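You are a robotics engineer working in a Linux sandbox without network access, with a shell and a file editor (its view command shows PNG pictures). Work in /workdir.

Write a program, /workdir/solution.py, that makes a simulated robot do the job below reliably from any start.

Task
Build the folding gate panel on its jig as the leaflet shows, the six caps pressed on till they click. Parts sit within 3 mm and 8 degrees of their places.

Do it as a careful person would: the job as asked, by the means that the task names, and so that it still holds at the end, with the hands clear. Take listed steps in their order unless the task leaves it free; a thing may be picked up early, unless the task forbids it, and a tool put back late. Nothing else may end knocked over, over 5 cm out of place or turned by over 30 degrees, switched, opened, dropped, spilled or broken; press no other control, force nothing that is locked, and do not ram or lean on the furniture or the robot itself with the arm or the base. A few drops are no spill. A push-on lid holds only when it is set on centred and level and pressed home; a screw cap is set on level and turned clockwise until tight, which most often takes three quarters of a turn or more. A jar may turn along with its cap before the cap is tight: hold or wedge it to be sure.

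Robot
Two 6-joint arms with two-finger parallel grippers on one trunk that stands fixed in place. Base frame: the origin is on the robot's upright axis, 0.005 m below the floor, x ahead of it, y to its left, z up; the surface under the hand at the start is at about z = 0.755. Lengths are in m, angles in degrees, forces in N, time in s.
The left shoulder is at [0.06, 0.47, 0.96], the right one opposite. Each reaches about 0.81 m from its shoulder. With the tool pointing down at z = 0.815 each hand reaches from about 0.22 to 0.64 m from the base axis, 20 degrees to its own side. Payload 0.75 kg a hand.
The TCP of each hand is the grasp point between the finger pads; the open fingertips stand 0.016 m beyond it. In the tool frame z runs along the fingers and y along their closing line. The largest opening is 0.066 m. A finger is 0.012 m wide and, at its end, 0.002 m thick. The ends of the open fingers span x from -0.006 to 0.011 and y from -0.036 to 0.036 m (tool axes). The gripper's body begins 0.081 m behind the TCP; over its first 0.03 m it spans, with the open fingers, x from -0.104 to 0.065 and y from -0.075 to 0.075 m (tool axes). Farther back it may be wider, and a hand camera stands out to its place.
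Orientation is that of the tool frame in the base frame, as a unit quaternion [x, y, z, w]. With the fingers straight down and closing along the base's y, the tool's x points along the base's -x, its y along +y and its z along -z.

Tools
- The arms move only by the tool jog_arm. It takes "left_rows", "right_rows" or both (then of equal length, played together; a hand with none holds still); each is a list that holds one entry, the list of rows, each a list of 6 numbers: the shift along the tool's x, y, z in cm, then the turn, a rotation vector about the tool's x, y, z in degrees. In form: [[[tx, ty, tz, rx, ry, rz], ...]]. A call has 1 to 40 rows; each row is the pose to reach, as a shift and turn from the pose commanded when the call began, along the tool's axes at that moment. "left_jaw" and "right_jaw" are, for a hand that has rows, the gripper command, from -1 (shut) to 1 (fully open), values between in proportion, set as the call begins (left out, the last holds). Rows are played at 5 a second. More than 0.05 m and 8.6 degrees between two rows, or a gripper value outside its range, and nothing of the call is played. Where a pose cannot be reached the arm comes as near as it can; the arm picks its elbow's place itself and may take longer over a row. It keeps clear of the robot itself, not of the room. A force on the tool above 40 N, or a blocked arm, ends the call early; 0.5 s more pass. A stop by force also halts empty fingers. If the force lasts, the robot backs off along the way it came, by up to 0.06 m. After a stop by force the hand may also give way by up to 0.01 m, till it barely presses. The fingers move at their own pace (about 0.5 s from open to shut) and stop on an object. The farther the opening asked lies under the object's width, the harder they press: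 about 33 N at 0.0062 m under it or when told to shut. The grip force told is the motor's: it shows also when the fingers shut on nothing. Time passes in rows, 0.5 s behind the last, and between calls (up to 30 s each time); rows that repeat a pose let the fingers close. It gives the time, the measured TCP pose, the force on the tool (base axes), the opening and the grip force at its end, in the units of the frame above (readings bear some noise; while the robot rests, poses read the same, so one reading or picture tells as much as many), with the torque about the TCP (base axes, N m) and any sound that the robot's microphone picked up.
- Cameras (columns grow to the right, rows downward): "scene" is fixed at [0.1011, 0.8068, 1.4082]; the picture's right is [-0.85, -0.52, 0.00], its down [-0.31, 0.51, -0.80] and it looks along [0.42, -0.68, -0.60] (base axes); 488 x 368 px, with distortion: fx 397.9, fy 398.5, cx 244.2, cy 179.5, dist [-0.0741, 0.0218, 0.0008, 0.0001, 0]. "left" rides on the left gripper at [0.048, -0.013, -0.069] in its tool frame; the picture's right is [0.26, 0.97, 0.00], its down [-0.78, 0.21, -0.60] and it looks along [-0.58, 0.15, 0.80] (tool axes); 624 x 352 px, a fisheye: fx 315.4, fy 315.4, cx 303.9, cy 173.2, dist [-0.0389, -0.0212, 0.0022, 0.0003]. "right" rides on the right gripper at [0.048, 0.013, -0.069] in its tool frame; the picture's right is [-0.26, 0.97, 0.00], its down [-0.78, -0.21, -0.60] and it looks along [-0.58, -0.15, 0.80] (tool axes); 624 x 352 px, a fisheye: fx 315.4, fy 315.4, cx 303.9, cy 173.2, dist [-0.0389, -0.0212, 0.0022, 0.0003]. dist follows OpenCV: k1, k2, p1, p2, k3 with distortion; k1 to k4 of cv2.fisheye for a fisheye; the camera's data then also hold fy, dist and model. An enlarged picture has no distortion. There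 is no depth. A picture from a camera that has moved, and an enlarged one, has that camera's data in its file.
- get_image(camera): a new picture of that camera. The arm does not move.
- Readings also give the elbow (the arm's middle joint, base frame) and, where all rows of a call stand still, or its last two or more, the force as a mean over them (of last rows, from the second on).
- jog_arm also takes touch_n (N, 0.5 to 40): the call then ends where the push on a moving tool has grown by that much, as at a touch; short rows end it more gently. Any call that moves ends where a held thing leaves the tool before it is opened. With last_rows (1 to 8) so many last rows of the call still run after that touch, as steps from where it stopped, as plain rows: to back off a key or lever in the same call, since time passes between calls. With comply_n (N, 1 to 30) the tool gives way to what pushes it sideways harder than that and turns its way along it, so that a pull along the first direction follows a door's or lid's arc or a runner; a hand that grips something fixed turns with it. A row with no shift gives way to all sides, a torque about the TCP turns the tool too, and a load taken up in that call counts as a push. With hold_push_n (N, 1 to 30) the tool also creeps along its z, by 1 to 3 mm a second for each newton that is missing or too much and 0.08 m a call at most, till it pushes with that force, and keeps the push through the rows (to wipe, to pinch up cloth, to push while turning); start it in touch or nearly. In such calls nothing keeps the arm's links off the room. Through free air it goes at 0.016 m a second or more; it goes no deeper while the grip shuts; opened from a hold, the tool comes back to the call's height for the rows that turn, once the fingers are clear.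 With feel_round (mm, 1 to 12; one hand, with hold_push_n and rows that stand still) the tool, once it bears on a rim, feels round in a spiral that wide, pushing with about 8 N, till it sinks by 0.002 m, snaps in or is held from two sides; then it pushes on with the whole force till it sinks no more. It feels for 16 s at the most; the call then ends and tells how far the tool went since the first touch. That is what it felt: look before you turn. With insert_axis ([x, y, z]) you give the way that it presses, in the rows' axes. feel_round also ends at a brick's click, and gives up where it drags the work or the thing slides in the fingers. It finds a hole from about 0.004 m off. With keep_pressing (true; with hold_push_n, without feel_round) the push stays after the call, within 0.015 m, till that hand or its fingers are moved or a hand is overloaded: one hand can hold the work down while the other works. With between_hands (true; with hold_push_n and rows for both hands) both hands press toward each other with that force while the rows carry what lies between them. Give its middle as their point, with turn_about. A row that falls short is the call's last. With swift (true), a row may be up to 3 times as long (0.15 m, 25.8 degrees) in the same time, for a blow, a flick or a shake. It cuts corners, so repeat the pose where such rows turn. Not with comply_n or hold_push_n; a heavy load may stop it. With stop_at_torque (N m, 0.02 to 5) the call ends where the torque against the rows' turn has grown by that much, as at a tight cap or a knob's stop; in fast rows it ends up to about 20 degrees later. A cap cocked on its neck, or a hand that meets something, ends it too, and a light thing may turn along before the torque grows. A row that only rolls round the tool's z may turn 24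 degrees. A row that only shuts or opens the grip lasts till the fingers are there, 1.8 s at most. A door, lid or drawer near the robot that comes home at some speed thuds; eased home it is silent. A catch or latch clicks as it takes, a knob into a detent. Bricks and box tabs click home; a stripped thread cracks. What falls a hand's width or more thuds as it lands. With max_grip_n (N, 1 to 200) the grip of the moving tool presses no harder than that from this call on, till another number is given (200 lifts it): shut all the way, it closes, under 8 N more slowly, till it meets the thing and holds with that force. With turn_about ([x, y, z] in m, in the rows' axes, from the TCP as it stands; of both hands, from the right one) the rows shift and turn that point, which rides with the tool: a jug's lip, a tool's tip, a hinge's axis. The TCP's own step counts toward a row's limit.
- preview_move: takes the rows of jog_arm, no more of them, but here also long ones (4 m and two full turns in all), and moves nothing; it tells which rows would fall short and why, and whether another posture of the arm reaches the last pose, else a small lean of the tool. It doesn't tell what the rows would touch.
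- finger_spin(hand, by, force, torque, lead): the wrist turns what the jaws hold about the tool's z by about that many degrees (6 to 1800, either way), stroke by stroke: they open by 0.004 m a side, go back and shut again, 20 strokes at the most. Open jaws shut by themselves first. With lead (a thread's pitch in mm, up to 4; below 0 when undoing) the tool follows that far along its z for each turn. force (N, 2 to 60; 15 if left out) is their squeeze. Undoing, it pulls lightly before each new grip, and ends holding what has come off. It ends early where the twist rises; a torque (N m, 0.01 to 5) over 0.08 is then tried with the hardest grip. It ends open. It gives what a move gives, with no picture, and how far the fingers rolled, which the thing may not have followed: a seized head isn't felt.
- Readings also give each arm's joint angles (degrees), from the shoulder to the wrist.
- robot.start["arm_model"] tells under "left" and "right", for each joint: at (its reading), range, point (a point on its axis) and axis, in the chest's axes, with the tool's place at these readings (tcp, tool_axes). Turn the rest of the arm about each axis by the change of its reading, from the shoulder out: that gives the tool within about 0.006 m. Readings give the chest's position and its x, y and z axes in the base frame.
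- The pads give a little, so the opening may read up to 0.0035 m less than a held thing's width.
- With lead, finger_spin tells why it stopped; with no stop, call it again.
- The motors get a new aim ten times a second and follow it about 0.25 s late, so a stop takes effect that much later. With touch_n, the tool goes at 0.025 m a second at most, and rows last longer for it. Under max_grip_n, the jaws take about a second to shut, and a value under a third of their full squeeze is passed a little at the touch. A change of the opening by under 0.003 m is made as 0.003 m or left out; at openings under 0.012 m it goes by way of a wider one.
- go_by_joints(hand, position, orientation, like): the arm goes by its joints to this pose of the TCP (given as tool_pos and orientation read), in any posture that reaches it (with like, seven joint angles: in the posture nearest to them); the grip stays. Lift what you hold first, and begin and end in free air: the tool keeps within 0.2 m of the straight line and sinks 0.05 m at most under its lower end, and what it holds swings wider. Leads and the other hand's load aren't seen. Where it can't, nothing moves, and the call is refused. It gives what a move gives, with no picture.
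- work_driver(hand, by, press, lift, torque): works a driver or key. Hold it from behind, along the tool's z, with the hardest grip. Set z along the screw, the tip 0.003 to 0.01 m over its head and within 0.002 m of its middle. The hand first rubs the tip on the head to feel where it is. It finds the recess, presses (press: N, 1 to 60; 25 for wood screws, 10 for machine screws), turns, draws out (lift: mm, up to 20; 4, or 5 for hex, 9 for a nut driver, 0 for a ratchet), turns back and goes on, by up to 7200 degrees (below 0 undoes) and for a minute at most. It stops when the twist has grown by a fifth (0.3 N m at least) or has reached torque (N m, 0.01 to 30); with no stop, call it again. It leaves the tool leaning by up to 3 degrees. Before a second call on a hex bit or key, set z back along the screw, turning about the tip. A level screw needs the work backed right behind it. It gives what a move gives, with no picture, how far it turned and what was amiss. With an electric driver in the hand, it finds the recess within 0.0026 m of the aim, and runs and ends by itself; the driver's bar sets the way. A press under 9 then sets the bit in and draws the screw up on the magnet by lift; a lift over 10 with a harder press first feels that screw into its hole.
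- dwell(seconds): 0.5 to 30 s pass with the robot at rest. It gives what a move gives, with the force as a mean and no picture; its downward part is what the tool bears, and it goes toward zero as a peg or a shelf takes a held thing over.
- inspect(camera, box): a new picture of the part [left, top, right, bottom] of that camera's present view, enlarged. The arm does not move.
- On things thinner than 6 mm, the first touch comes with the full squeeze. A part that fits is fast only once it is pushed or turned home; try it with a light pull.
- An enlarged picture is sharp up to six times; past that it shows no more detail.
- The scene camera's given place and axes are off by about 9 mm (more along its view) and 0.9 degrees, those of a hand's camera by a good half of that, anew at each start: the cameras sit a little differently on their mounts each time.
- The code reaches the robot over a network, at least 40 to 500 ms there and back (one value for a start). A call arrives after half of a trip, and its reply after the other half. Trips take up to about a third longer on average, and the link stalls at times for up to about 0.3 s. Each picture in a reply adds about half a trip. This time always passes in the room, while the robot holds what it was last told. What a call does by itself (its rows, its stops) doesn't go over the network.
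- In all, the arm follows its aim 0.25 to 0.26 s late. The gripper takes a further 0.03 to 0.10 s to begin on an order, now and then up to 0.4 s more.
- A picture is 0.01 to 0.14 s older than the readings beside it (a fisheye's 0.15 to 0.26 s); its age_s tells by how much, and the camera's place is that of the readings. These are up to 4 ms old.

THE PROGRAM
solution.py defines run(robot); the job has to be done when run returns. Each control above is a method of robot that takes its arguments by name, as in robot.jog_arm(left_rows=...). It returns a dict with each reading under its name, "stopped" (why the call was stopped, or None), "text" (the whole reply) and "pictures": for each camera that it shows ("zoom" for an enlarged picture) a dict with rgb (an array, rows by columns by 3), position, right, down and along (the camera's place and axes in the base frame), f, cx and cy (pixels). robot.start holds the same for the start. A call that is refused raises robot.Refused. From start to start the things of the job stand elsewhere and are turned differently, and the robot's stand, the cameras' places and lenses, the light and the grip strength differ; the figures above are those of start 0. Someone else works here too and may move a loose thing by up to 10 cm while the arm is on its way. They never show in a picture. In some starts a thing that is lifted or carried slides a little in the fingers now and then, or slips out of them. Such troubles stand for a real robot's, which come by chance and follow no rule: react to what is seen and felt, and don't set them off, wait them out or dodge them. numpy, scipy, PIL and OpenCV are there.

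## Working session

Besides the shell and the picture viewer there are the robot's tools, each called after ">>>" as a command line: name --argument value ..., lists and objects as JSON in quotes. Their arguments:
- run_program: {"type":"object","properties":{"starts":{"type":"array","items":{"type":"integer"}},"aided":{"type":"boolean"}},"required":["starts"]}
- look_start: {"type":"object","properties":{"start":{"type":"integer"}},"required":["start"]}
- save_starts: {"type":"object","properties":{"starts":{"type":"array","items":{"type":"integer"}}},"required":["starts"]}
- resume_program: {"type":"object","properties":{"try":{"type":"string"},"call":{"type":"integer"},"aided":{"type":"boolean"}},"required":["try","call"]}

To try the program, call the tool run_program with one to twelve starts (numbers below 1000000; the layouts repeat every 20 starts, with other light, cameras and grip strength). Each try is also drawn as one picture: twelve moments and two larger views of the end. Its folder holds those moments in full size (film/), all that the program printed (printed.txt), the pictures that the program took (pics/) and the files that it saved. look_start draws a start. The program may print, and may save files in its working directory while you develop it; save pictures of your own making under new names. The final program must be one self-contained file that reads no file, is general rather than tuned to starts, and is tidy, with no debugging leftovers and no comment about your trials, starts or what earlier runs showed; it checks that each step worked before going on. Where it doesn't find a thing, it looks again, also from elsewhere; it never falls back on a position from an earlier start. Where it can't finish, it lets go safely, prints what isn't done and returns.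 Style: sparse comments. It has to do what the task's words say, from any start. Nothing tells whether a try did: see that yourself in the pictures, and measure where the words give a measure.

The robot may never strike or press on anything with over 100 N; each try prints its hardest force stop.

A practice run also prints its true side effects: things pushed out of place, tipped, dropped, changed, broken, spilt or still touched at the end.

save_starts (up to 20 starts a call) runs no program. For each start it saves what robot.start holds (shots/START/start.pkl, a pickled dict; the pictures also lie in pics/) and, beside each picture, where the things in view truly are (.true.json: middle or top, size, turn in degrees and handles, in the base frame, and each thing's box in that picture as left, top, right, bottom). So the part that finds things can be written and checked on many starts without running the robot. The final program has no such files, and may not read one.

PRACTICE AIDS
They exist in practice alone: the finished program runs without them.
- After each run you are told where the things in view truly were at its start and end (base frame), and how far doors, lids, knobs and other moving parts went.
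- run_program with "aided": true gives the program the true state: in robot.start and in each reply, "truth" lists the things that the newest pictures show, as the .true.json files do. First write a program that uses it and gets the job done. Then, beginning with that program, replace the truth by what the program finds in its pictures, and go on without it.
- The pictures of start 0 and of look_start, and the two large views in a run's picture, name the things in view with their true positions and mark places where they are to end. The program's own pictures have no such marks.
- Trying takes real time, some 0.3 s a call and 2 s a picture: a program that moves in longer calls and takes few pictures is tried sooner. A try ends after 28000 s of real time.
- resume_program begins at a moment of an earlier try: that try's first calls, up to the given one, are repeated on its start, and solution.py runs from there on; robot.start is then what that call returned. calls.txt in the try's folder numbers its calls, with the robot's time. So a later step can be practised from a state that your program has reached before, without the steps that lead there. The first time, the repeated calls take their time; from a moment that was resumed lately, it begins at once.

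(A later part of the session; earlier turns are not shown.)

```bash
cd /workdir && cat src/c_arm.py src/e_plan.py
```

```text
# ---------------------------------------------------------------- arms

class Calibration:
    """Learns from the looks how the true tool poses follow from the joint readings."""

    # The map's place, then for each arm: joint offsets, sag, the shoulder's place and the tool's pose.
    SPREAD = np.r_[15, 15, 12, 2 * DEG, np.tile(np.r_[np.array([2.5, 2.5, 2.5, 4, 2.5, 2.5]) * DEG, [0.6 * DEG] * 4,
                                                       [2.0] * 6, [0.6 * DEG] * 3], 2)]
    NOISE = np.r_[[1.5] * 3, [0.3 * DEG] * 3]

    def __init__(self):
        self.values, self.covariance = np.zeros(len(self.SPREAD)), np.eye(len(self.SPREAD))
        self.looks = {hand: [] for hand in SIDE}

    def terms(self, hand, values=None):
        v = self.SPREAD * (self.values if values is None else values)
        own = v[4:].reshape(2, -1)[list(SIDE).index(hand)]
        base = level(*(v[:3] + own[10:13] + [450, 0, 0]), v[3]) @ shift(-450.0)

        def bend(q):
            pitch = q[..., 1] + q[..., 2]
            load = [0 * pitch, 0.6 * (np.sin(q[..., 1] + 0.2) + np.cos(pitch)), np.cos(pitch),
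                    np.sin(q[..., 3]) * np.sin(q[..., 4]) * np.cos(pitch),
                    np.cos(pitch + q[..., 4] * np.cos(q[..., 3])), 0 * pitch]
            return own[:6] + np.stack(load, -1) * np.r_[0, own[6:10], 0]
        return base, bend, twist(own[13:])

    def tool(self, hand, q, values=None):
        base, bend, tip = self.terms(hand, values)
        return base @ forward(hand, q + bend(q)) @ tip

    def joints(self, hand, tool):
        base, bend, tip = self.terms(hand)
        q = backward(hand, inv(base) @ tool @ inv(tip))
        return q - bend(q - bend(q - bend(q)))

    def learn(self, hand, q, tool, trust=1.0):
        looks = [look for look in self.looks[hand] if abs(look[0] - q).max() > 3 * DEG]
        self.looks[hand] = looks + [(q, tool, trust)]
        data = {h: [np.array(c) for c in zip(*looks)] for h, looks in self.looks.items() if looks}

        def misses(values):
            return np.concatenate([untwist(inv(tools) @ self.tool(h, qs, values)) * trusts[:, None] / self.NOISE
                                   for h, (qs, tools, trusts) in data.items()]).ravel()
        for robust in (0, 0, 1):
            miss = misses(self.values)
            J = np.stack([misses(self.values + d) - miss for d in np.eye(len(self.values)) * 1e-4], -1) / 1e-4
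            weight = 1 / (1 + robust * (miss / 2.5) ** 2)
            self.covariance = inv(np.eye(len(self.values)) + J.T @ (J * weight[:, None]))
            self.values = self.values - self.covariance @ (self.values + J.T @ (weight * miss))


class Friction:
    """A soft joint only follows its command once its torque reaches a limit. This learns the limits."""

    STIFFNESS = np.array([1.5, 3.0, 2.6, 0.55, 1.3, 0.6]) / DEG
    SAG = np.array([0, 0.9, 0.35, 0, 0, 0]) * DEG
    MEMORY = np.array([48, 6, 6, 6, 6, 6])

    def __init__(self):
        self.levels = np.array([[-0.3, -1.6, -1.0, -0.09, -0.29, -0.04], [0.3, 3.2, 1.3, 0.1, 0.29, 0.04]])
        self.counts = np.tile(self.MEMORY / 12, (2, 1))

    @staticmethod
    def load(q):
        return np.r_[1, 0.62 + 0.5 * np.sin(q[1] + 0.2), 1, 1, 1, 1]

    def limits(self, q):
        """The torques at which the joints slide forward, and back."""
        return self.levels * self.load(q)

    def command(self, q, torque):
        return q - self.SAG * self.load(q) - torque / self.STIFFNESS

    def observe(self, q, torque, moved):
        level = torque / self.load(q)
        slid = np.array([moved > 0.15 * DEG, moved < -0.15 * DEG]) & (moved * (level - self.levels.mean(0)) < 0)
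        self.counts = np.minimum(self.counts + slid, self.MEMORY)
        most = np.ptp(self.levels, axis=0) / 4
        self.levels += slid * np.clip(level - self.levels, -most, most) / self.counts


class Arm:
    def __init__(self, robot, hand, calibration):
        self.robot, self.hand, self.calibration = robot, hand, calibration
        self.correction = np.eye(4)
        self.friction = Friction()
        self.white = self.seen_at = self.held = self.hold = None
        self.clicked, self.width = False, 0.0
        self.read(robot.start)
        self.jaw = self.opening
        picture = robot.get_image(camera=hand)['pictures'][hand]
        camera = shift(*np.multiply(picture['position'], 1000))
        camera[:3, :3] = Rotation.from_matrix(np.c_[picture['right'], picture['down'], picture['along']]).as_matrix()
        self.mount = inv(forward(hand, self.q)) @ camera

    def read(self, reply):
        """Merges the joint and pose readings, which are both rounded, and works out the joint torques."""
        j, s = reply[self.hand + '_joint angles'], -SIDE[self.hand]
        q = np.array([s * j[0], j[1], j[3] - 90, s * j[4], j[5], s * j[6]]) * DEG
        pose = shift(*np.multiply(reply[self.hand + '_tool_pos'], 1000))
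        pose[:3, :3] = Rotation.from_quat(reply[self.hand + '_orientation']).as_matrix()
        weight = np.r_[[10.0] * 3, [1400.0] * 3]
        A = np.r_[jacobian(lambda x: forward(self.hand, x), q) * weight[:, None], 2000 * np.eye(6)]
        b = np.r_[untwist(inv(forward(self.hand, q)) @ pose) * weight, np.zeros(6)]
        self.q = q + np.linalg.lstsq(A, b, rcond=None)[0]
        force = reply.get(self.hand + '_mean force', reply[self.hand + '_wrist_force'])
        self.torque = self.torque_of([0, 0, -WRIST], force, reply[self.hand + '_ft_torque']) * [1, 1, 1, 1, 1, 0]
        self.opening = 1000 * reply[self.hand + '_gripper_width']
        self.reply = reply
        self.clicked |= any(sound in str(reply.get('heard')) for sound in ('snap', 'click'))

    def torque_of(self, point, force, moment=(0, 0, 0)):
        """The joint torques for a load at a point of the tool."""
        axes = forward(self.hand, self.q)[:3, :3]
        J = jacobian(lambda x: forward(self.hand, x) @ shift(*point), self.q)
        return np.r_[force @ axes / 1000, moment @ axes] @ J

    @property
    def holding(self):
        return self.held and self.opening > self.width / 2

    @property
    def by_the_pin(self):
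        return bool(self.held) and self.width < 9

    @property
    def command(self):
        return self.friction.command(self.q, self.torque)

    @property
    def play(self):
        """How far each command may go forward, and back, before the joint follows."""
        play = (self.torque - self.friction.limits(self.q)) / Friction.STIFFNESS
        return np.array([np.maximum(play[0], 0), np.minimum(play[1], 0)])

    @property
    def push(self):
        """How hard the tool bears down, in N."""
        return ((self.torque - self.friction.limits(self.q)[0])[1] / self.torque_of([0, 0, 0], [0, 0, 1])[1])

    def pose(self, q=None):
        return self.correction @ self.calibration.tool(self.hand, self.q if q is None else q)

    def joints(self, tool):
        return self.calibration.joints(self.hand, inv(self.correction) @ tool)

    def room(self, tool):
        return joint_room(self.hand, self.joints(tool))

    def camera_doubt(self):
        """A square root of the covariance of the camera's pose."""
        known = self.calibration
        J = jacobian(lambda v: known.tool(self.hand, self.q, v) @ self.mount, known.values, 1e-4)
        moved = 1.0 if self.seen_at is None else np.clip(abs(self.q - self.seen_at).max() / (25 * DEG), 0.3, 1)
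        return moved * np.linalg.cholesky(J @ known.covariance @ J.T + np.diag(known.NOISE ** 2))

    def found_at(self, camera, trust):
        tool = camera @ inv(self.mount)
        self.calibration.learn(self.hand, self.q, tool, trust)
        self.correction, self.seen_at = tool @ inv(self.calibration.tool(self.hand, self.q)), self.q

    def views(self, *boxes):
        pictures = [self.robot.inspect(camera=self.hand, box=box)['pictures']['zoom'] for box in boxes]
        if self.white is None:
            self.white = white_of(pictures[-1]['rgb'])
        return [View(picture, self.white) for picture in pictures]

    def jog(self, aims, free=True, origin=None):
        """Plays commanded poses as rows. The last step is eased out, and its end is held for a steady force reading."""
        aims = np.r_[[forward(self.hand, self.command if origin is None else origin)], aims]
        last = untwist(inv(aims[-1]) @ aims[-2])
        ending = [aims[-1] @ twist(share * last) for share in (0.55, 0.2, 0, 0, 0)[2 * int(norm(last) < 1e-6):]]
        rows = untwist(inv(aims[0]) @ np.r_[aims[1:-1], ending]) * np.r_[[0.1] * 3, [1 / DEG] * 3]
        before, waist = self.q, self.torque[0]
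        try:
            self.read(self.robot.jog_arm(**{self.hand + '_rows': [rows.round(5).tolist()],
                                            self.hand + '_jaw': float(np.clip(self.jaw / 33 - 1, -1, 1))}))
        except self.robot.Refused as refusal:
            raise Trouble(f'the {self.hand} arm refused: {refusal}')
        stopped = self.reply['stopped']
        if stopped:
            self.read(self.robot.dwell(seconds=1.0))
        if self.held and not self.holding:
            raise Trouble(f'the {self.held.kind} slipped out')
        if stopped:
            raise Trouble(stopped.split(';')[0])
        if free:
            self.friction.observe(self.q, self.torque, self.q - before)
        # The waist's torque reads noisily, but it can be foretold from the commands.
        for step in np.diff(backward(self.hand, aims)[:, 0]):
            waist = np.clip(waist - step * Friction.STIFFNESS[0], *self.friction.levels[:, 0])
        if abs(waist - self.torque[0]) < 0.45:
            self.torque[0] += 0.7 * (waist - self.torque[0])

    def swing(self, stops):
        """Goes through free air by the joints."""
        ends = [self.friction.command(b, np.where(b > a, *self.friction.limits(b)))
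                for a, b in zip([self.q, *stops], stops)]
        commands = []
        for a, b in zip([self.command, *ends], ends):
            poses = forward(self.hand, np.linspace(a, b, 21))
            steps = untwist(inv(poses[:-1]) @ poses[1:]).reshape(-1, 2, 3)
            count = np.ceil((60 if self.by_the_pin else 20) * (norm(steps, axis=2) / [35, 7 * DEG]).max() + 0.01)
            commands += list(np.linspace(a, b, int(count) + 1)[1:])
        for part in np.array_split(commands, np.ceil(len(commands) / 36)):
            self.jog(forward(self.hand, part))
            if abs(self.command - part[-1]).max() > 8 * DEG:
                raise Trouble(f'the {self.hand} arm cannot get there')

    def glide(self, goal, step=20.0, poised=False):
        """Moves the tool in a straight line, taking up the play of each joint first; if poised, also for going down."""
        start = self.pose()
        way = untwist(inv(start) @ goal)
        count = int(np.clip(np.ceil(max(norm(way[:3]) / step, norm(way[3:]) / (4 * DEG))), 1, 30))
        path = self.joints(np.array([start @ twist(way * k / count) for k in range(count + 1)]))
        room = joint_room(self.hand, path)
        if room[1:].min() < min(-4 * DEG, max(room[0], -20 * DEG) - 2 * DEG):
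            raise Trouble(f'the {self.hand} arm cannot reach there')
        torque, states = np.clip(self.torque, *self.friction.limits(self.q)), []
        for a, b in zip(path, path[1:]):
            torque = np.where(abs(b - a) < 0.03 * DEG, torque, np.where(b > a, *self.friction.limits(b)))
            states += [(b, torque)] if states else [(a, torque), (b, torque)]
        if poised:
            states.append((b, np.r_[torque[0], min(torque[1], 0.8 * self.friction.limits(b)[0, 1]), torque[2:]]))
        commands = np.array([self.friction.command(*state) for state in states])
        easing = np.linspace(self.command, commands[0], 2 + int(abs(self.command - commands[0]).max() / (2 * DEG)))
        self.jog(forward(self.hand, np.r_[easing[1:-1], commands]))

    def press(self, point):
        """Loads the joints so that a touching point of the tool bears straight down, ever harder till a click."""
        first = command = self.command
        start, force = apply(self.pose(), point), np.zeros(3)
        for _ in range(20):
            load = np.r_[-0.3 * force[:2], min(3.0, 0.6 * (40 - norm(force)))]
            step = -self.torque_of(point, load) / Friction.STIFFNESS
            self.jog(forward(self.hand, command + [[0.5], [1.0]] * step), False, command)
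            command, force = command + step, np.array(self.reply[self.hand + '_mean force'])
            moved = apply(self.pose(), point) - start
            DEV.say('  PRESS', moved, force)  # DEV
            if self.clicked or norm(force) > 37.5 or norm(moved[:2]) > 4.5 or moved[2] < -7:
                break
        self.jog(forward(self.hand, np.linspace(command, first, 7)[1:]), False, command)

    def misses(self, goal, points):
        return apply(self.pose(), points) - apply(goal, points)

    def best_shift(self, goal, points, upward=0.4):
        """The shift of the command that brings some tool points nearest to their goal, and how near."""
        weight = np.array([1, 1, upward]) / np.sqrt(len(points))
        miss = (self.misses(goal, points) * weight).ravel()
        moved = apply(self.pose(self.q + 1e-5 * np.eye(6)), points) - apply(self.pose(), points)
        slopes = (moved * weight).reshape(6, -1) / 1e-5
        turns = inv(jacobian(lambda x: forward(self.hand, x), self.command))[:, :3]
        per_joint = inv(turns[:3])
        wanted = -np.linalg.lstsq(slopes.T @ turns @ per_joint, miss, rcond=None)[0]
        play = self.play

        def cost(changes, plays):
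            change = (changes @ (turns @ per_joint).T)[:, None]
            taken_up = np.clip(change, plays[:, 1], plays[:, 0])
            unready = 50 * (plays[:, 0, 1] - taken_up[..., 1])
            return (((miss + (change - taken_up) @ slopes) ** 2).sum(-1) + unready ** 2).mean(-1)
        lattice = np.stack(np.meshgrid(*[np.linspace(-1, 1, 41)] * 3), -1).reshape(-1, 3)
        changes = wanted + play[:, :3].mean(0) + lattice * (0.9 * np.ptp(play[:, :3], axis=0) + 0.1 * DEG)
        plain = cost(changes, play[None])
        few = np.argsort(plain)[:3000]
        errors = np.random.default_rng(0).normal(0, 0.05 * DEG, (8, 1, 6))
        total = plain[few] + cost(changes[few], play + np.r_[errors, -errors]) + 0.1 * norm(changes[few] / DEG, axis=1)
        best = few[total.argmin()]
        return per_joint @ changes[best], np.sqrt(plain[best])

    def nudge(self, by, free=True):
        shifts = np.linspace(0, by, 2 + int(norm(by) / 6))[1:]
        self.jog(forward(self.hand, self.command) @ shift(*shifts.T), free)

    def settle(self, goal, points, within, height=1.5, tries=10):
        """Corrects till the points are that near their goal. Plain shifts are more exact than moves that turn."""
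        nudges = 0
        for _ in range(tries):
            miss = self.misses(goal, points)
            DEV.event('settle', miss=miss)  # DEV
            if self.push > 4:
                break
            if (norm(miss[:, :2], axis=1).max() < within and abs(miss[:, 2].mean()) < height
                    and np.ptp(miss[:, 2]) < 2 * height):
                return True
            by, left = self.best_shift(goal, points, min(0.4, within / height))
            if left < 0.9 * within and nudges < 3:
                DEV.event('nudge', left=left)  # DEV
                self.nudge(by)
                nudges += 1
            else:
                DEV.event('glide')  # DEV
                self.glide(raised(goal, 0.5 * height), poised=True)
                nudges = 0
            within *= 1.04
        return False

    def set_jaw(self, opening, rows=1):
        self.jaw = opening
        self.jog(forward(self.hand, np.tile(self.command, (rows, 1))), free=False)


def tool_pose(x, y, z, heading, tilt):
    """A tool pose with the camera's side toward `heading` and the fingers leaning that way by `tilt`."""
    return level(x, y, z, heading) @ spin('x', np.pi) @ spin('y', tilt)


# ---------------------------------------------------------------- planning

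OPEN, AJAR, WIDTH = 28.0, 22.0, 16.0
RELAY = 3.0
TILTS = np.array([-45, -35, -20, -10, 0, 10, 20, 27, 35, 40, 45]) * DEG
# The fingers' lowest corner over the foot of a part: as liked, and at most.
DEPTH = {'post': (3.0, 7.0), 'slat': (-4.0, 0.8), 'spacer': (-3.0, 0.8), 'cap': (3.0, 6.0)}
MOST_DROP = {'post': 2.0, 'slat': 5.0, 'spacer': 7.0, 'cap': 1.5}
# A part that is let go leaning like this falls on to its foot.
LEANING = shift(z=3.0) @ spin('y', 20 * DEG)
ROLLS = {'post': (4, 9, 14, 20), 'slat': (3, 7)}


def hand_cloud(widest):
    clouds = []
    for side, opening in itertools.product((-1, 1), (WIDTH + 1, widest)):
        rings = np.reshape(finger_piece(FINGER, side, opening), (-1, 4, 3))
        clouds += [np.linspace(rings[0], rings[1], 7), np.linspace(rings[1], rings[2], 3), rings[3:],
                   (rings[0] + rings[0, ::-1]) / 2]
    for solid in (Solid(points, UNSEEN) for points in PALM):
        clouds.append(np.linspace(solid.points[solid.edges[:, 0]], solid.points[solid.edges[:, 1]], 7))
    return np.unique(np.concatenate([c.reshape(-1, 3) for c in clouds]).round(1), axis=0)


HANDS = {opening: hand_cloud(opening) for opening in (OPEN, AJAR)}


def grips(kind):
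    """Tool poses in the axes of a part, and their costs. Steep ones are for a part that lies on its side."""
    tools = tool_pose(0, 0, 0, 90 * DEG, TILTS)
    height = DEPTH[family(kind)][0] - apply(tools, [[FINGER[0, 1], 0, 16], [FINGER[0, 2], 0, 16]])[..., 2].min(-1)
    ahead = (3.1 - 5.5 * np.sin(2 * TILTS)) * np.cos(TILTS) + 16 * np.sin(TILTS)
    found = [(shift(0, offset - ahead, height) @ tools, (offset / 30) ** 2)
             for offset in (range(-60, 61, 12) if is_bar(kind) else [0])]
    pinch = shift(-3.1, 0, -13.3)
    if kind == 'cap':
        found += [(tool_pose(0, 0, z, 90 * DEG, TILTS + side * DEG) @ pinch, cost)
                  for side, z, cost in ((-90, 7, 0), (90, 7, 0), (-90, 10, 0.75), (90, 10, 0.75), (180, 7, 1))]
        found.append((shift(z=7.0) @ spin('x', np.array([-90, 90]) * DEG) @ pinch, 4))
    if kind == 'post':
        found += [(inv(side) @ poses, 4) for side in (on_its_side(kind)[0], on_its_side(kind)[0] @ spin('z', np.pi))
                  for poses, _ in found[2::3]]
        found += [(tool_pose(0, y, 23.5, 0, TILTS + side * DEG) @ pinch, 6)
                  for side in (-90, 0, 90) for y in (-PIN_Y, PIN_Y)]
    return np.concatenate([poses for poses, _ in found]), np.array([cost for poses, cost in found for _ in poses])


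def by_the_pin(grip):
    return abs(grip[..., 1, 1]) > 0.5


def stances(kind):
    """The ways in which a part can be turned and still be the same, with their costs; a bar may also roll a little."""
    if is_bar(kind):
        rolls = np.multiply(ROLLS[family(kind)], DEG)
        yaw, roll = [g.ravel() for g in np.meshgrid([0, np.pi], np.r_[0, rolls, -rolls])]
        return spin('z', yaw) @ spin('y', roll), 6 * abs(roll) / rolls[-1]
    return spin('z', np.arange(0, 360, 10) * DEG), np.zeros(36)


class Space:
    """The room for the hand around a part."""

    def __init__(self, bench, part, opening=OPEN):
        self.bench, self.kind, self.opening, self.hand = bench, part.kind, opening, HANDS[opening]
        self.relief = Relief([b for b in bench.bodies if b is not part], 2 if opening == OPEN else 0)

    def rate(self, arm, tools, most_lift, sight=0.5, spare=0.0):
        """The cost of working at these tool poses, and how far each must be raised to clear what lies there."""
        cost, lift = np.full(tools.shape[:-2], np.inf), np.zeros(tools.shape[:-2])
        near = (tools[..., 2, 2] < -0.6) & (abs(tools[..., 2, 1]) < 0.4)
        q = arm.joints(tools[near])
        room = np.minimum(joint_room(arm.hand, q), arm.room(raised(tools[near], 45.0)) + 3 * DEG)
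        room += self.bench.daring + spare
        near[near], q, room = room > 0, q[room > 0] / DEG, room[room > 0]
        if near.any():
            points = apply(tools[near], self.hand)
            margin = np.clip(0.7 + 0.1 * (10 - self.hand[:, 2]), 0.7, 7 if self.opening == OPEN else 1)
            lift[near] = np.maximum(0, (self.relief.under(points) + margin - points[..., 2]).max(-1))
            aslant = abs(np.arcsin(tools[near][:, 2, 0]) - 30 * DEG) / (25 * DEG)
            cost[near] = (np.exp(-room / (3 * DEG)) + (np.maximum(0, -q[:, 2] - 25) / 20) ** 2
                          + (np.maximum(0, 30 - q[:, 4]) / 12) ** 2 + 0.3 * intrusion(self.bench, points)
                          + 0.1 * lift[near] + sight * aslant ** 1.5 + 3 * abs(tools[near][:, 2, 1]))
        cost[lift > most_lift] = np.inf
        return cost, lift

    def options(self, arm, pose, purpose, chosen):
        """For each grip, the cost, the stance and the lift of the best way to take, lay or fit the part at a pose."""
        turns, extra = stances(self.kind)
        most = np.ptp(DEPTH[family(self.kind)]) if purpose == 'take' else MOST_DROP[family(self.kind)]
        cost, lift = self.rate(arm, pose @ turns @ chosen[:, None], most if abs(pose[2, 2]) > 0.7 else 0.5,
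                               2.0 if purpose == 'fit' else 0.5)
        cost += np.where(by_the_pin(chosen)[:, None], np.where(extra > 0, np.inf, 6.0 * (purpose == 'fit')), extra)
        best = np.arange(len(chosen)), cost.argmin(1)
        return cost[best], turns[best[1]], lift[best]


def rests(bench, part):
    """Poses on the jig and the trays where a part can lie level for a while, to be taken anew."""
    others = [b for b in bench.bodies if b is not part]
    exact, wide = Relief(others), Relief(others, 14 if is_bar(part.kind) else 18)
    half = part.solids[0].points[:, 1].max()
    line = np.linspace(-half, half, 57) if is_bar(part.kind) else np.zeros(1)
    places = [(x, y, yaw * DEG) for x in np.linspace(-1, 1, 9) for y in np.linspace(-1, 1, 7)
              for yaw in np.arange(0, 180, 22.5 if is_bar(part.kind) else 180)]
    poses = []
    for board, (x, y, yaw) in itertools.product(bench.all('jig', 'tray'), places):
        pose = board.pose @ level(*(board.solids[0].points.max(0)[:2] - 25) * [x, y], 0, yaw)
        points = apply(pose, np.outer(line, [0, 1, 0]))
        top = wide.under(points).max()
        borne = line[exact.under(points) > top - 0.5]
        flat = top < TABLE_Z + DECK + 1
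        if len(borne) and (flat or family(part.kind) == 'slat' and top < TABLE_Z + DECK + 23) and (
                not is_bar(part.kind) or borne.min() < -40 and borne.max() > 40):
            poses.append(raised(pose, top - TABLE_Z))
    return poses


class Planner:
    """Weighs the ways to bring a part to a goal, at once or by laying it down and taking it anew."""

    def __init__(self, bench, part):
        self.bench, self.part, (self.grips, self.dislike) = bench, part, grips(part.kind)
        self.space = Space(bench, part)
        self.take = self.costs(part.pose, 'take')
        if not np.isfinite(self.take.min()):
            self.take = self.costs(part.pose, 'take', Space(bench, part, AJAR))
        in_the_way = (abs(apply(inv(bench.jig.pose), part.place)[:2]) < [150, 125]).all()
        self.take += part.failures + RELAY * (3 * part.toppled + 2 * (not in_the_way))

    def costs(self, pose, purpose, space=None):
        """By arm and grip."""
        return self.dislike / 2 + [(space or self.space).options(arm, pose, purpose, self.grips)[0]
                                   for arm in self.bench.arms]

    def best(self, last, stops):
        """The costs of the first carry, and its stop if any, given the costs of the last putting down."""
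        total, rest = self.take + last, None
        for pose in stops:
            first = self.take + self.costs(pose, 'lay') + (1 + self.part.moves) * RELAY
            if first.min() + last.min() < total.min():
                both = first + (self.costs(pose, 'take') + last).min()
                if both.min() < total.min():
                    total, rest = both, pose
        return total, rest

    def stand_up(self):
        """The same for setting a part upright that lies on its side."""
        spots = rests(self.bench, self.part)
        spots = np.array(spots[::len(spots) // (60 if is_bar(self.part.kind) else 10) + 1] or [np.eye(4)])[:, None]
        as_it_lies = spots[:, 0] @ shift(z=self.part.solids[0].middle[2]) @ shift(*-self.part.middle) @ self.part.pose
        upright = (spots @ headings(self.part.kind) @ LEANING).reshape(-1, 4, 4)
        last = np.array([self.costs(pose, 'lay') for pose in upright])
        total, rest = self.best(last.min(0), (spots @ on_its_side(self.part.kind)).reshape(-1, 4, 4))
        if not np.isfinite(total.min()):
            return min([(self.take + self.costs(pose, 'lay'), pose) for pose in as_it_lies], key=lambda t: t[0].min())
        return total, upright[last.reshape(len(last), -1)[:, total.argmin()].argmin()] if rest is None else rest


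def plan(bench, parts, goal):
    """The next carry toward a goal: (part, arm, grip, where to lay it down on the way or None)."""
    planners = [Planner(bench, part) for part in parts]
    last = {planner: planner.costs(goal, 'fit') for planner in planners}
    planner = min(planners, key=lambda p: (p.take + last[p]).min())
    total, rest = planner.take + last[planner], None
    handiest = min(planners, key=lambda p: p.take.min() + p.part.moves)
    if total.min() > handiest.take.min() + last[handiest].min() + RELAY:
        relay = (handiest.stand_up() if handiest.part.toppled else
                 handiest.best(last[handiest], rests(bench, handiest.part)))
        if relay[0].min() < total.min():
            planner, (total, rest) = handiest, relay
    if not np.isfinite(total.min()):
        raise NoWay(f'no arm can bring a {planner.part.kind} to its place')
    arm, grip = np.unravel_index(total.argmin(), total.shape)
    DEV.say('PLAN', planner.part.kind, bench.arms[arm].hand, 'tilt %.0f off %.0f%s cost' % (np.arctan2(planner.grips[grip][2, 0], -planner.grips[grip][2, 2]) / DEG, apply(planner.grips[grip], TIPS[0])[1], 'pin' * bool(by_the_pin(planner.grips[grip]))), total.min(), '' if rest is None else 'rest %s' % untwist(inv(bench.jig.pose) @ rest)[[0, 1, 2, 5]])  # DEV
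    return planner.part, bench.arms[arm], planner.grips[grip], rest


def plan_press(bench, cap):
    """The arm, the tool's pose in the cap's axes and the point of the fingertips with which to press on a cap."""
    tilt, heading = [g.ravel() for g in np.meshgrid(np.r_[TILTS[TILTS > 0], 50 * DEG], np.arange(0, 360, 10) * DEG)]
    point = np.array([FINGER[0, 1], 0, FINGER[0, 0]])
    poses = tool_pose(0, 0, CAP_TOP, heading, tilt) @ shift(*-point)
    space, costs = Space(bench, cap), []
    for arm in bench.arms:
        q = np.nan_to_num(arm.joints(cap.pose @ poses))
        costs.append(space.rate(arm, cap.pose @ poses, 0.0, 0.0)[0] + abs(tilt - 20 * DEG) + abs(q[:, 3])
                     + 0.5 * abs(q - arm.q).max(1))
    if not np.isfinite(np.min(costs)):
        raise Trouble('no arm can press on the cap')
    arm, best = np.unravel_index(np.argmin(costs), np.shape(costs))
    DEV.say('PLAN press', bench.arms[arm].hand, 'tilt %.0f cost %.1f' % (tilt[best] / DEG, np.min(costs)))  # DEV
    return bench.arms[arm], poses[best], point
```

```bash
cd /workdir && cat src/d_map.py
```

```text
# ---------------------------------------------------------------- the bench

TABLE_Z = 755.0
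CLEAR = TABLE_Z + 110
TRAYS = ('post tray', 'slat tray')
STOCK = {'slat tray': ('plain slat', 'riveted slat', 'cap'), 'post tray': ('post', 'spacer')}
SIGHTS = (((0, 0), 0), ((-70, -40), 0.7), ((-30, 60), -0.7), ((110, -90), 0.7), ((110, 90), -0.7),
          ((-130, 140), 0), ((-130, -140), 0))
PARTS = {'post': 3, 'riveted slat': 2, 'plain slat': 2, 'spacer': 4, 'cap': 6}


def motion(jig, other):
    """From one pose of the jig to another, the short way round."""
    return min([other.pose @ spin('z', a) @ inv(jig.pose) for a in (0, np.pi)], key=lambda T: abs(yaw_of(T)))


class Relief:
    """Heights of some bodies on a 1 mm grid."""

    CORNER = np.array([-200.0, -1300.0])

    def __init__(self, bodies, margin=0):
        self.grid = np.full((1300, 2600), TABLE_Z, np.float32)
        clouds = [apply(body.pose, solid.points) for body in bodies for solid in body.solids]
        for cloud in sorted(clouds, key=lambda c: c[:, 2].max()):
            corners = (cloud[:, :2] - self.CORNER)[:, ::-1].round().astype(np.int32)
            cv2.fillConvexPoly(self.grid, cv2.convexHull(np.ascontiguousarray(corners)), cloud[:, 2].max())
        if margin:
            self.grid = cv2.dilate(self.grid, cv2.getStructuringElement(cv2.MORPH_ELLIPSE, (2 * margin + 1,) * 2))

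    def under(self, points):
        cells = np.clip((points[..., :2] - self.CORNER).round(), 0, np.subtract(self.grid.shape, 1)).astype(int)
        return self.grid[cells[..., 0], cells[..., 1]]


class Bench:
    """The map of the things on the table, and the two arms that look at them."""

    def __init__(self, robot):
        calibration = Calibration()
        self.arms = [Arm(robot, hand, calibration) for hand in SIDE]
        self.bodies, self.jig = [], None
        self.parked, self.leads, self.surveyed = set(), [], False
        self.daring, self.misfits = 0.0, 0

    def all(self, *kinds):
        return [body for body in self.bodies if body.kind in kinds or family(body.kind) in kinds]

    def nearest_arm(self, place):
        return min(self.arms, key=lambda arm: norm(SHOULDER[arm.hand][:2] - place[:2]))

    def park(self, arm):
        if arm not in self.parked:
            self.rise(arm)
            rest = backward(arm.hand, tool_pose(320, 440 * SIDE[arm.hand], 1080, 0, 10 * DEG))
            arm.swing(self.route(arm, np.r_[rest[:5], arm.q[5]]))
            self.parked.add(arm)

    def rise(self, arm, lift=None, step=20.0):
        """Lifts the tool straight up, by default clear of all parts, and draws it in where the arm is too short."""
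        tool = arm.pose()
        lift = CLEAR - tool[2, 3] if lift is None else lift
        inward = (SHOULDER[arm.hand] - tool[:3, 3])[:2]
        if lift > 15:
            goals = shift(*(np.arange(0, 80, 4)[:, None] * inward / norm(inward)).T, lift) @ tool
            arm.glide(goals[np.minimum(arm.room(goals), -3 * DEG).argmax()], step)

    def travel(self, arm, tool):
        """Takes one arm to a pose above the table, with the other out of its way."""
        for other in self.arms:
            if other is not arm:
                self.park(other)
        self.parked.discard(arm)
        q = arm.joints(tool)
        if joint_room(arm.hand, q) < -4 * DEG:
            raise Trouble(f'the {arm.hand} arm cannot reach there')
        self.rise(arm, min(CLEAR, tool[2, 3]) - arm.pose()[2, 3])
        arm.swing(self.route(arm, q))

    def route(self, arm, goal):
        """Stops for a move by the joints, drawn in and up as far as the hand and its load need to pass clear."""
        points = np.r_[np.concatenate(PALM), [[0, 0, 16]]]
        if arm.held:
            points = np.r_[points, apply(arm.hold, arm.held.solids[0].points)]
        for share in np.linspace(0, 1, 7):
            stops = np.array([arm.q, arm.q, goal, goal])
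            stops[1:3, 1:3] += share * (np.array([-5, 0]) * DEG - stops[1:3, 1:3])
            swept = apply(arm.pose(np.r_[np.linspace(stops[1], stops[2], 25), stops[::3]]), points)
            lowest, beyond = swept[..., 2].min(1), intrusion(self, swept, 15) if self.jig else np.zeros(27)
            if lowest.min() > min(lowest[-2:].min() - 3, TABLE_Z + 90) and beyond.max() < beyond[-2:].max() + 3:
                break
        return stops[1:] if share else [goal]

    def hover(self, arm, place, height, turn=0.0):
        """Puts the camera where it looks down on a place, which it sees best just ahead of the fingers."""
        outward = place[:2] - SHOULDER[arm.hand][:2]
        bearing = np.arctan2(outward[1], outward[0])
        aside, back = [g.ravel() for g in np.meshgrid(np.arange(-90, 91, 10) * DEG, np.arange(0.25 * height, 500, 20))]
        heading = bearing + aside
        tools = tool_pose(place[0] - back * np.cos(heading), place[1] - back * np.sin(heading),
                          TABLE_Z + height - 85, heading, 35 * DEG)
        q = arm.joints(tools)
        cost = (back / 50 + abs(aside - turn) + 0.3 * abs(q - arm.q).max(1) + 100 * (joint_room(arm.hand, q) < 0)
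                + (intrusion(self, tools[:, None, :3, 3], 60) if self.jig else 0))
        self.travel(arm, tools[np.nanargmin(cost)])

    def hand(self, arm, traced=False):
        hand = Body('hand', arm.pose(), hand_solids(arm.opening, traced))
        hand.rides = not traced
        return hand

    def look(self, arm, reach=0.0, views=None):
        """Corrects the arm's pose, the map and the hold on a part by new pictures. Tells whether they fit the map."""
        views = views or arm.views(WIDE, NARROW)
        sought = {body: body.doubt for body in self.bodies if body.doubt.size}
        camera, doubt = arm.pose() @ arm.mount, arm.camera_doubt()
        good = (self.register(arm, views, camera, doubt, sought, reach)
                or self.register(arm, views, camera, 3 * doubt, sought, 3 * reach))
        if self.jig.edges > 80 and self.jig.detail < 0.42:
            found = self.refind_jig(arm, views, camera, doubt)
            if found is not None:
                good = self.register(arm, views, found, 0.3 * doubt, sought, reach)
        for body in self.bodies:
            body.loosen(0)
        self.misfits = 0 if good and not any(board.astray for board in self.all('jig', 'tray')) else self.misfits + 1
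        return good

    def register(self, arm, views, camera, doubt, sought, reach):
        """One try at fitting the map to the pictures. Only the bodies sought keep their new poses."""
        if arm.held:
            arm.held.pose = camera @ inv(arm.mount) @ arm.hold
        height = max(camera[2, 3] - TABLE_Z, 100)
        reach = max(reach, 3, 1.5 * norm([doubt[0] + height * doubt[4], doubt[1] - height * doubt[3]]))
        before = [body.pose for body in self.bodies]
        for body in self.bodies:
            body.doubt = sought.get(body, body.loosen(0 if body is self.jig else 0.15 if body.slot else 0.7).doubt)
        hand = self.hand(arm)
        hand.pose = camera @ inv(arm.mount)
        found = fit(self.bodies + [hand], camera, doubt, views, reach)
        fixed = [body for body in self.bodies if not body.rides]
        edges, matched = sum(b.edges for b in fixed), sum(b.edges * b.match for b in fixed)
        good = matched > max(20, 0.45 * edges - 50)
        if good:
            arm.found_at(found, min(1.0, matched / 200))
        if arm.held and arm.held.match > 0.6:
            arm.hold = arm.mount @ inv(found) @ arm.held.pose
        for body, pose in zip(self.bodies, before):
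            if not (good and body in sought and body.match > 0.35):
                body.pose = pose
        if arm.held:
            arm.held.pose = arm.pose() @ arm.hold
        DEV.looked(arm, self, 'look', arm.hand[0], 'reach %.0f match %.0f/%.0f jig %.2f %.2f' % (reach, matched, edges, self.jig.match, self.jig.detail), 'cam', untwist(inv(camera) @ found) / [1, 1, 1, DEG, DEG, DEG])  # DEV
        return good

    def refind_jig(self, arm, views, camera, doubt):
        """Seeks the jig by itself, since it may have been pushed. Gives the camera's pose if that fits better."""
        trials = []
        for x, y in ((0, 0), (-12, 0), (12, 0), (0, -12), (0, 12)):
            jig = Body('jig', self.jig.pose @ shift(x, y)).loosen(5)
            hand = self.hand(arm)
            hand.pose = camera @ inv(arm.mount)
            cover = [Body(b.kind, hand.pose @ arm.hold if b.rides else b.pose) for b in self.all(*PARTS)]
            trials.append((jig, fit([jig, hand] + cover, camera, doubt, views, 12, traced=1)))
        jig, found = max(trials, key=lambda trial: trial[0].quality)
        DEV.say('  jig %.2f %.2f -> %.2f %.2f' % (self.jig.match, self.jig.detail, jig.match, jig.detail), untwist(inv(self.jig.pose) @ jig.pose)[[0, 1, 5]] / [1, 1, DEG])  # DEV
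        if jig.quality < max(0.55, self.jig.quality + 0.15):
            return None
        self.move_jig(motion(self.jig, jig))
        return found

    def move_jig(self, moved):
        for body in self.bodies:
            if body is self.jig or body.slot:
                body.pose = moved @ body.pose

    def get_bearings(self, arm, last_seen):
        """Finds the open fingers and the jig in the camera of an arm whose pose is only roughly known."""
        arm.set_jaw(66.0)
        side = SIDE[arm.hand]
        places = [last_seen.place] * 3 if last_seen else [[470, 60 * side], [470, 480 * side], [250, 850 * side]]
        for place, turn in zip(places, (0.6 * side, 0.0, -0.6 * side)):
            self.hover(arm, np.array(place, float), 400, turn)
            views = arm.views(WIDE, NARROW, MEDIUM)
            hand = self.hand(arm, traced=True)
            camera = fit([hand], hand.pose @ arm.mount, np.diag([4, 4, 4, 0.004, 0.004, 0.004]), views[1:2], 12)
            DEV.say('fingers', hand.match, hand.edges, untwist(inv(arm.mount) @ inv(hand.pose) @ camera)[:3], arm.white)  # DEV
            if hand.match < 0.6:
                continue
            arm.mount = inv(hand.pose) @ camera
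            trials = []
            for pose in spot('jig', views[0], camera, [hand], TABLE_Z, camera[:2, 3], 550, 4):
                jig = Body('jig', pose).loosen(30)
                found = fit([jig, self.hand(arm)], camera, arm.camera_doubt(), views[1:], 45)
                trials.append((jig.match * (jig.edges > 150), jig, found))
            DEV.say('jig', [(round(j.match, 2), round(j.edges)) for _, j, _ in trials])  # DEV
            match, jig, found = max(trials, key=lambda t: t[0], default=(0, None, None))
            if match > 0.6:
                if not self.jig:
                    self.jig = jig.loosen(0)
                    self.bodies.append(jig)
                arm.found_at(motion(jig, self.jig) @ found, 0.5)
                self.look(arm, views=views[1:])
                self.discover_trays(arm, views[::2])
                return True
        return False

    def ready(self, arm):
        if arm.seen_at is None and not self.get_bearings(arm, self.jig):
            raise Trouble(f'the {arm.hand} camera does not find the jig')

    def try_out(self, arm, views, trials, reach, instead=None, handicap=lambda body: 0.05):
        """The one of some trial bodies that can be fitted to the pictures best, if it beats the body it stands for."""
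        for body in trials:
            near = [b for b in self.bodies if b is not instead
                    and norm(b.place - body.place) < b.solids[0].radius + body.solids[0].radius + 60]
            fit([body, self.hand(arm)] + near, arm.pose() @ arm.mount, np.zeros((6, 0)), views,
                np.clip(3 * abs(body.doubt).max(), 1.5, reach), traced=1)
        body = max(trials, key=lambda b: b.quality - handicap(b) - 3 / (b.edges + 10))
        DEV.event('try', kind=body.kind, pose=body.pose, all=[(round(b.match, 2), round(b.detail, 2), round(b.edges)) for b in trials])  # DEV
        if instead: DEV.say('  retry %.2f %.2f' % (instead.match, instead.detail), body.match, body.detail, trials.index(body), body.middle - instead.middle)  # DEV
        if body.match > 0.55 and body.edges > 25 and not (instead and body.quality < instead.quality + handicap(body)):
            return body.loosen(0)
        return None

    def follow(self, arm, part, doubt):
        """Corrects a part's pose by a look; where it fits badly, tries how else it may lie. Tells if it was seen."""
        def unfix(body, scale, upward=0.0):
            if part.rides:
                return body.slacken(arm.pose(), scale * doubt, 0.015 * arm.by_the_pin)
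            return body.loosen(scale * doubt, upward * is_bar(part.kind))

        def handicap(body):
            way = untwist(inv(part.pose) @ body.pose)
            far = 0.03 * norm(body.middle - part.middle) + 0.15 * norm(way[3:])
            return 0.08 + min(far, 0.15) if part.rides else 0.05 if is_bar(part.kind) else 0.05 + 0.03 * body.toppled
        views, before = arm.views(WIDE, NARROW), arm.pose() @ arm.hold if part.rides else part.pose
        unfix(part, 1)
        DEV_hold = arm.hold  # DEV
        good = self.look(arm, 2.5 * doubt, views)
        if min(part.match, part.detail) < (0.59 if is_bar(part.kind) and part.rides else 0.75):
            trials = [unfix(Body(part.kind, before), 0.3), unfix(Body(part.kind, before), 3, 5)]
            trials += [unfix(Body(part.kind, pose), 2 / doubt) for pose in self.other_poses(arm, part)]
            best = self.try_out(arm, views, trials, 12, part, handicap)
            if best:
                part.pose, part.match, part.detail = best.pose, best.match, best.detail
                if part.rides:
                    arm.hold = inv(arm.pose()) @ best.pose
        self.sort_slats(arm, views[1])
        if part.kind == 'cap' and part.match > 0.5 and abs(part.pose[2, 2]) > 0.9 and not part.rides:
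            self.sort_cap(arm, views[1], part)
        DEV.say('  %s %.2f %.2f/%d w %.1f' % ('load' if part.rides else 'part', part.match, part.detail, part.edges, arm.opening), untwist(inv(DEV_hold) @ arm.hold if part.rides else inv(before) @ part.pose) / [1, 1, 1, DEG, DEG, DEG])  # DEV
        return (good or part.rides) and part.match > 0.5

    def other_poses(self, arm, part):
        poses = list(part.pose @ shift(y=np.array([-7.0, 7, -14, 14, -22, 22]))) if is_bar(part.kind) else []
        if part.rides:
            tips = arm.pose() @ shift(*TIPS[0])
            moves = [shift(-4.0), shift(4.0), shift(z=4.0)]
            if part.kind == 'spacer':
                moves += [spin('y', -25 * DEG), spin('y', 25 * DEG)]
            if arm.by_the_pin:
                poses, tips, moves = [], shift(*tips[:3, 3]), spin('z', np.arange(-45, 46, 5) * DEG)
            return poses or tips @ moves @ inv(tips) @ part.pose
        relief = Relief([b for b in self.bodies if b is not part], 3)
        ray = part.middle - apply(arm.pose(), arm.mount[:3, 3])
        for floor in {self.floor(part.kind, shift(*aside) @ part.upright, relief) for aside in turned([(9, 0)])}:
            pose = shift(*ray / ray[2] * (floor - part.upright[2, 3])) @ part.upright
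            if self.floor(part.kind, pose, relief) == floor:
                poses += ([pose @ inv(part.upright) @ part.pose] if part.kind == 'post' else
                          [pose, *pose @ on_its_side(part.kind)])
        return poses

    def sort_slats(self, arm, view):
        """Tells the slats apart by the colour of the brass rivet."""
        camera = arm.pose() @ arm.mount
        patch = np.dstack([*np.mgrid[-4:4.1:0.5, -12:12.1:0.5], np.full((17, 49), 8)])
        for slat in self.spare('slat'):
            pixels = view.pixels(apply(inv(camera) @ slat.pose, patch))
            middle = pixels[::8, 16:33:8].reshape(-1, 2)
            shown = view.shows(middle) & (cast([self.hand(arm)], camera, view.rays(middle))[2] < 0)
            if shown.all() and slat.match > 0.6 and not (arm.held or slat.moves):
                tints = tint(view.colours(pixels))
                brassy = np.sort(tints[..., 1] * (tints[..., 0] > 0), axis=None)[-24]
                DEV.event('rivet', value=brassy, pose=slat.pose)  # DEV
                slat.kind = 'riveted slat' if brassy > 0.12 else 'plain slat'
                slat.solids = SHAPES[slat.kind]

    def sort_cap(self, arm, view, cap):
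        """Tells by its dark hole if a cap stands on its head."""
        rings = np.reshape(turned([(1.2, 0), (4.8, 0)]), (2, -1, 3)) + cap.middle + [0, 0, CAP_TOP / 2]
        inner, outer = np.median(view.colours(view.pixels(apply(inv(arm.pose() @ arm.mount), rings))).mean(-1), 1) + 2
        if (inner < 0.55 * outer) != cap.toppled:
            cap.pose = cap.pose @ shift(z=CAP_TOP) @ spin('y', np.pi)

    def sort_post(self, arm, view, post):
        """Tells to which side the pins of a fallen post stick out: they cross all that runs along it."""
        def pins_seen(pose):
            points = [[[0, y + along, z] for y in (-PIN_Y, PIN_Y) for along in range(-11, 12)] for z in range(19, 29)]
            pixels = view.pixels(apply(inv(arm.pose() @ arm.mount) @ pose, points))
            line = view.colours(pixels).mean((0, 2)).reshape(2, -1)
            ridges = np.median([line[:, 7:-7] - line[:, :-14], line[:, 7:-7] - line[:, 14:], 0 * line[:, 14:]], 0)
            return np.sqrt(abs(ridges).max(1)).sum()
        poses = raised(post.upright, -0.8) @ on_its_side('post')
        DEV.say('  pins', *[pins_seen(pose) for pose in poses])  # DEV
        post.pose = max(poses, key=pins_seen)

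    def floor(self, kind, pose, relief):
        """The height at which a part comes to rest there."""
        line = SHAPES[kind][0].points.max(0) * [0.3, 0.9, 0] * np.linspace(-1, 1, 41)[:, None]
        return relief.under(apply(pose, line * is_bar(kind))).max()

    def discover_trays(self, arm, views):
        camera, view = arm.pose() @ arm.mount, views[0]
        face = np.dstack([*np.mgrid[-110:110:4, -110:110:4], np.full((55, 55), 20)])
        for pose in spot('post tray', view, camera, [self.hand(arm)], TABLE_Z, camera[:2, 3],
                         1.6 * (camera[2, 3] - TABLE_Z), 4, self.all('jig', 'tray')):
            green = likeness(view.colours(view.pixels(apply(inv(camera) @ pose, face))), [GREEN]).mean()
            kinds = [kind for kind in TRAYS if not self.all(kind)
                     and (self.all('post') or (green > 0.04) == (kind == 'post tray'))]
            if kinds and all(norm(b.place - pose[:3, 3]) > 190 for b in self.all('jig', 'tray')):
                trials = [Body(kind, pose @ spin('z', a)).loosen(25) for kind in kinds for a in (0, 90 * DEG)]
                tray = self.try_out(arm, views, trials, 25)
                if tray and tray.match > 0.7 and tray.edges > 60 and self.visible(arm, view, tray) > 0.6:
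                    self.bodies.append(tray)

    def visible(self, arm, view, body):
        """The share of a body's top that is in the picture and not behind the hand."""
        camera = arm.pose() @ arm.mount
        grid = np.array(list(itertools.product(np.linspace(-1, 1, 7), np.linspace(-1, 1, 7), [1])))
        pixels = view.pixels(apply(inv(camera) @ body.pose, grid * body.solids[0].points.max(0)))
        return np.mean(view.shows(pixels) & (cast([self.hand(arm)], camera, view.rays(pixels))[2] < 0))

    def coloured(self, arm, view, body):
        """How much of what should show of a body has its colour."""
        camera, solid = arm.pose() @ arm.mount, body.solids[0]
        grid = np.array(list(itertools.product(np.linspace(-0.8, 0.8, 11), np.linspace(-0.8, 0.8, 21), [1])))
        pixels = view.pixels(apply(inv(camera) @ body.pose, grid * solid.points.max(0)))
        _, stuff, owner = cast(self.bodies + [self.hand(arm)], camera, view.rays(pixels))
        shown = view.shows(pixels) & (owner == self.bodies.index(body)) & (stuff == solid.stuff)
        return likeness(view.colours(pixels[None]), [solid.stuff])[0, shown].sum() / max(shown.sum(), 20)

    def discover(self, arm, views):
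        """Adds to the map what the pictures show and it still lacks."""
        camera = arm.pose() @ arm.mount
        eye, hand = camera[:3, 3], self.hand(arm)
        height = eye[2] - TABLE_Z
        if len(self.all('tray')) < 2:
            self.discover_trays(arm, views)
        for kinds, tray, z in ((['post'], 0, TRAY), (['plain slat', 'riveted slat'], 1, 20.5), (['spacer'], 0, 20.0),
                               (['cap'], 1, TRAY)):
            relief = Relief([b for b in self.bodies if not b.rides], 3)
            if not self.lacking(*kinds) or not self.all(TRAYS[tray]):
                continue
            for pose in spot(kinds[0], views[0], camera, [hand], TABLE_Z + z, eye, 1.25 * height, 10):
                if not self.lacking(*kinds) or self.taken(kinds[0], pose):
                    continue
                rest = self.floor(kinds[0], pose, relief)
                on_tray = (abs(apply(inv(self.all(TRAYS[tray])[0].pose), pose[:3, 3])[:2]) < 105).all()
                drops = {round(pose[2, 3] - rest)} | ({0} if on_tray else set())
                ray = pose[:3, 3] + [0, 0, SHAPES[kinds[0]][0].middle[2]] - eye
                poses = [shift(*(-ray / ray[2] * drop)) @ pose @ shift(y=along) for drop in drops
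                         for along in ((0, -12, 12) if is_bar(kinds[0]) else (0,))]
                body = self.try_out(arm, views, [Body(self.lacking(*kinds)[0], p).loosen(7) for p in poses], 7)
                if body and not self.taken(body.kind, body.pose):
                    self.bodies.append(body)
                    if not self.lacking(*kinds) and not self.surveyed:
                        self.orient_tray(arm, views, body.kind)
        self.sort_slats(arm, views[-1])

    def orient_tray(self, arm, views, kind):
        """A tray's outline is much the same every way round, but its bars lie lengthways and off its middle."""
        bars = self.all(family(kind))
        for tray in self.all(family(kind) + ' tray'):
            row = level(*np.mean([b.place[:2] for b in bars], axis=0), TABLE_Z, yaw_of(bars[0].pose))
            trials = [Body(tray.kind, row @ spin('z', angle) @ shift(31.5)).loosen(8) for angle in (0, np.pi)]
            best = self.try_out(arm, views, trials, 8, tray, lambda body: -1.0)
            if best and norm(best.place - tray.place) < 30:
                tray.pose = best.pose

    def taken(self, kind, pose):
        """Whether a mapped part is already there."""
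        for body in self.all(*PARTS):
            size = body.solids[0].points.max(0)[:2] + 4
            if ((abs(apply(inv(body.pose), pose[:3, 3])[:2]) < size).all() and not body.rides
                    and (body.slot is None or family(body.kind) == family(kind))):
                return True
        return False

    def lacking(self, *kinds):
        return [kind for kind in kinds or PARTS if len(self.all(kind)) < PARTS[kind]]

    def spare(self, kind):
        return [body for body in self.all(kind) if not body.slot]

    def inspect(self, place, turn=0.0, height=230.0):
        arm = self.nearest_arm(place)
        try:
            self.ready(arm)
            self.hover(arm, place, height, turn)
        except Trouble as trouble:
            print(f'Looking elsewhere: {trouble}.')
            return
        if arm.jaw < 66:
            arm.set_jaw(66.0)
        views = arm.views(MEDIUM, NARROW)
        for tray in self.all('tray'):
            tray.loosen(4)
        if self.look(arm, 8, views):
            self.discover(arm, views)

    def start_afresh(self):
        """Maps the table anew, for when the pictures no longer fit the map. What is fitted stays on the jig."""
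        jig, bodies = self.jig, self.bodies
        self.bodies, self.jig, self.misfits = [], None, 0
        if not any(self.get_bearings(arm, jig) for arm in self.arms[::-1]):
            self.bodies, self.jig = bodies, jig
            raise Trouble('the jig is not to be seen')
        self.surveyed = False
        for body in bodies:
            if body.slot:
                body.pose = motion(jig, self.jig) @ body.pose
                self.bodies.append(body)

    def survey(self, kind):
        """Looks around till the map holds the jig, the trays and a spare part of that kind."""
        if not self.jig or self.misfits > 2:
            self.start_afresh()
        for turn, place in itertools.product((0, 0.9), self.leads):
            if self.lacking():
                self.inspect(place, turn)
        self.leads = []
        bearing = np.arctan2(*self.jig.place[1::-1])
        for angle in (-90, 90, 130, -130, -50, 50):
            if len(self.all('tray')) < 2:
                self.inspect(apply(level(*self.jig.place, bearing + angle * DEG), [280, 0, 0]), height=360)
        if len(self.all('tray')) < 2:
            raise Trouble('a tray is not to be seen')
        for tray, kinds in STOCK.items():
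            for offset, turn in SIGHTS[:3]:
                if not self.surveyed and (self.lacking(*kinds) or not turn):
                    self.inspect(self.all(tray)[0].place[:2] + offset, turn)
        self.surveyed = True
        boards = sorted(self.all('jig', 'tray'), key=lambda board: kind not in STOCK.get(board.kind, ()))
        for board, (offset, turn) in itertools.product(boards, SIGHTS):
            if not self.spare(kind):
                self.inspect(board.place[:2] + offset, turn)
        if not self.spare(kind):
            raise Trouble(f'no spare {kind} is to be seen')


def intrusion(bench, points, margin=0.0):
    """How far each set of points reaches behind the jig, where the leaflet stands, or past the trays' ends."""
    seen = spin('z', -np.arctan2(*bench.jig.place[1::-1]))
    ahead, aside, up = np.moveaxis(apply(seen, points), -1, 0)
    back = apply(seen @ bench.jig.pose, bench.jig.solids[0].points)[:, 0].max()
    depth = np.minimum(ahead - back - 25 + margin - 0.2 * (up - TABLE_Z), 330 - abs(aside))
    ends = [-300, 300] + [apply(seen, tray.place)[1] for tray in bench.all('tray')]
    return np.max([0 * up, depth, aside - max(ends) - 270 + margin, min(ends) - 270 - aside + margin], (0, -1))
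```

```bash
cd /workdir && cat dev/lg.sh dev/tb.sh; grep -n "TROUBLE\|DONE\|PLAN\|TAKE" runs/029_start3/dev.txt | cut -c1-220 | head -40; cat runs/029_start3/printed.txt | tail
```

```text
#!/bin/bash
# lg RUN from to [all]
awk -v a=$2 -v b=$3 '{n=substr($1,2)+0; if(n>=a&&n<=b)print}' /workdir/runs/$1/dev.txt | { if [ -z "$4" ]; then grep -v " look "; else cat; fi; } | sed 's/  */ /g; s/\[ /[/g; s/ \]/]/g; s/^\[\([0-9]*\) [0-9]*s\]/\1/' | cut -c1-${W:-130}
#!/bin/bash
# tb RUN pattern nbefore [max]
dev/lg.sh $1 0 99999 | grep -v "retry\|guides" | uniq | grep -m${4:-1} -B$3 "$2" | cut -c1-${W:-105}
16:[29 57s] TAKE miss [-0.15  0.48 -0.51] push -0.02 lift 0.0
30:[46 92s] PLAN post left tilt 70 off 85pin cost 16.77 rest [403.7   -2.38  13.5   -0.3 ]
37:[55 112s] TAKE miss [0.2  0.16 0.54] push 0.21 lift 0.0
38:[56 114s] TROUBLE the fingers missed the post
40:[64 128s] PLAN post left tilt 40 off -21 cost 2.2 
45:[78 149s] TAKE miss [ 0.16  0.83 -0.17] push -0.39 lift 0.0
47:[81 155s] TROUBLE the post slipped out
49:[88 165s] PLAN post right tilt 40 off -21 cost 2.1 
55:[102 190s] TAKE miss [-0.53  0.76 -1.33] push -4.18 lift 0.0
94:[151 246s] DONE post ((0, 0),)
toppled True
Trying again: the fingers missed the post.
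Trying again: the post slipped out.
real 272 s cpu 20 s
```

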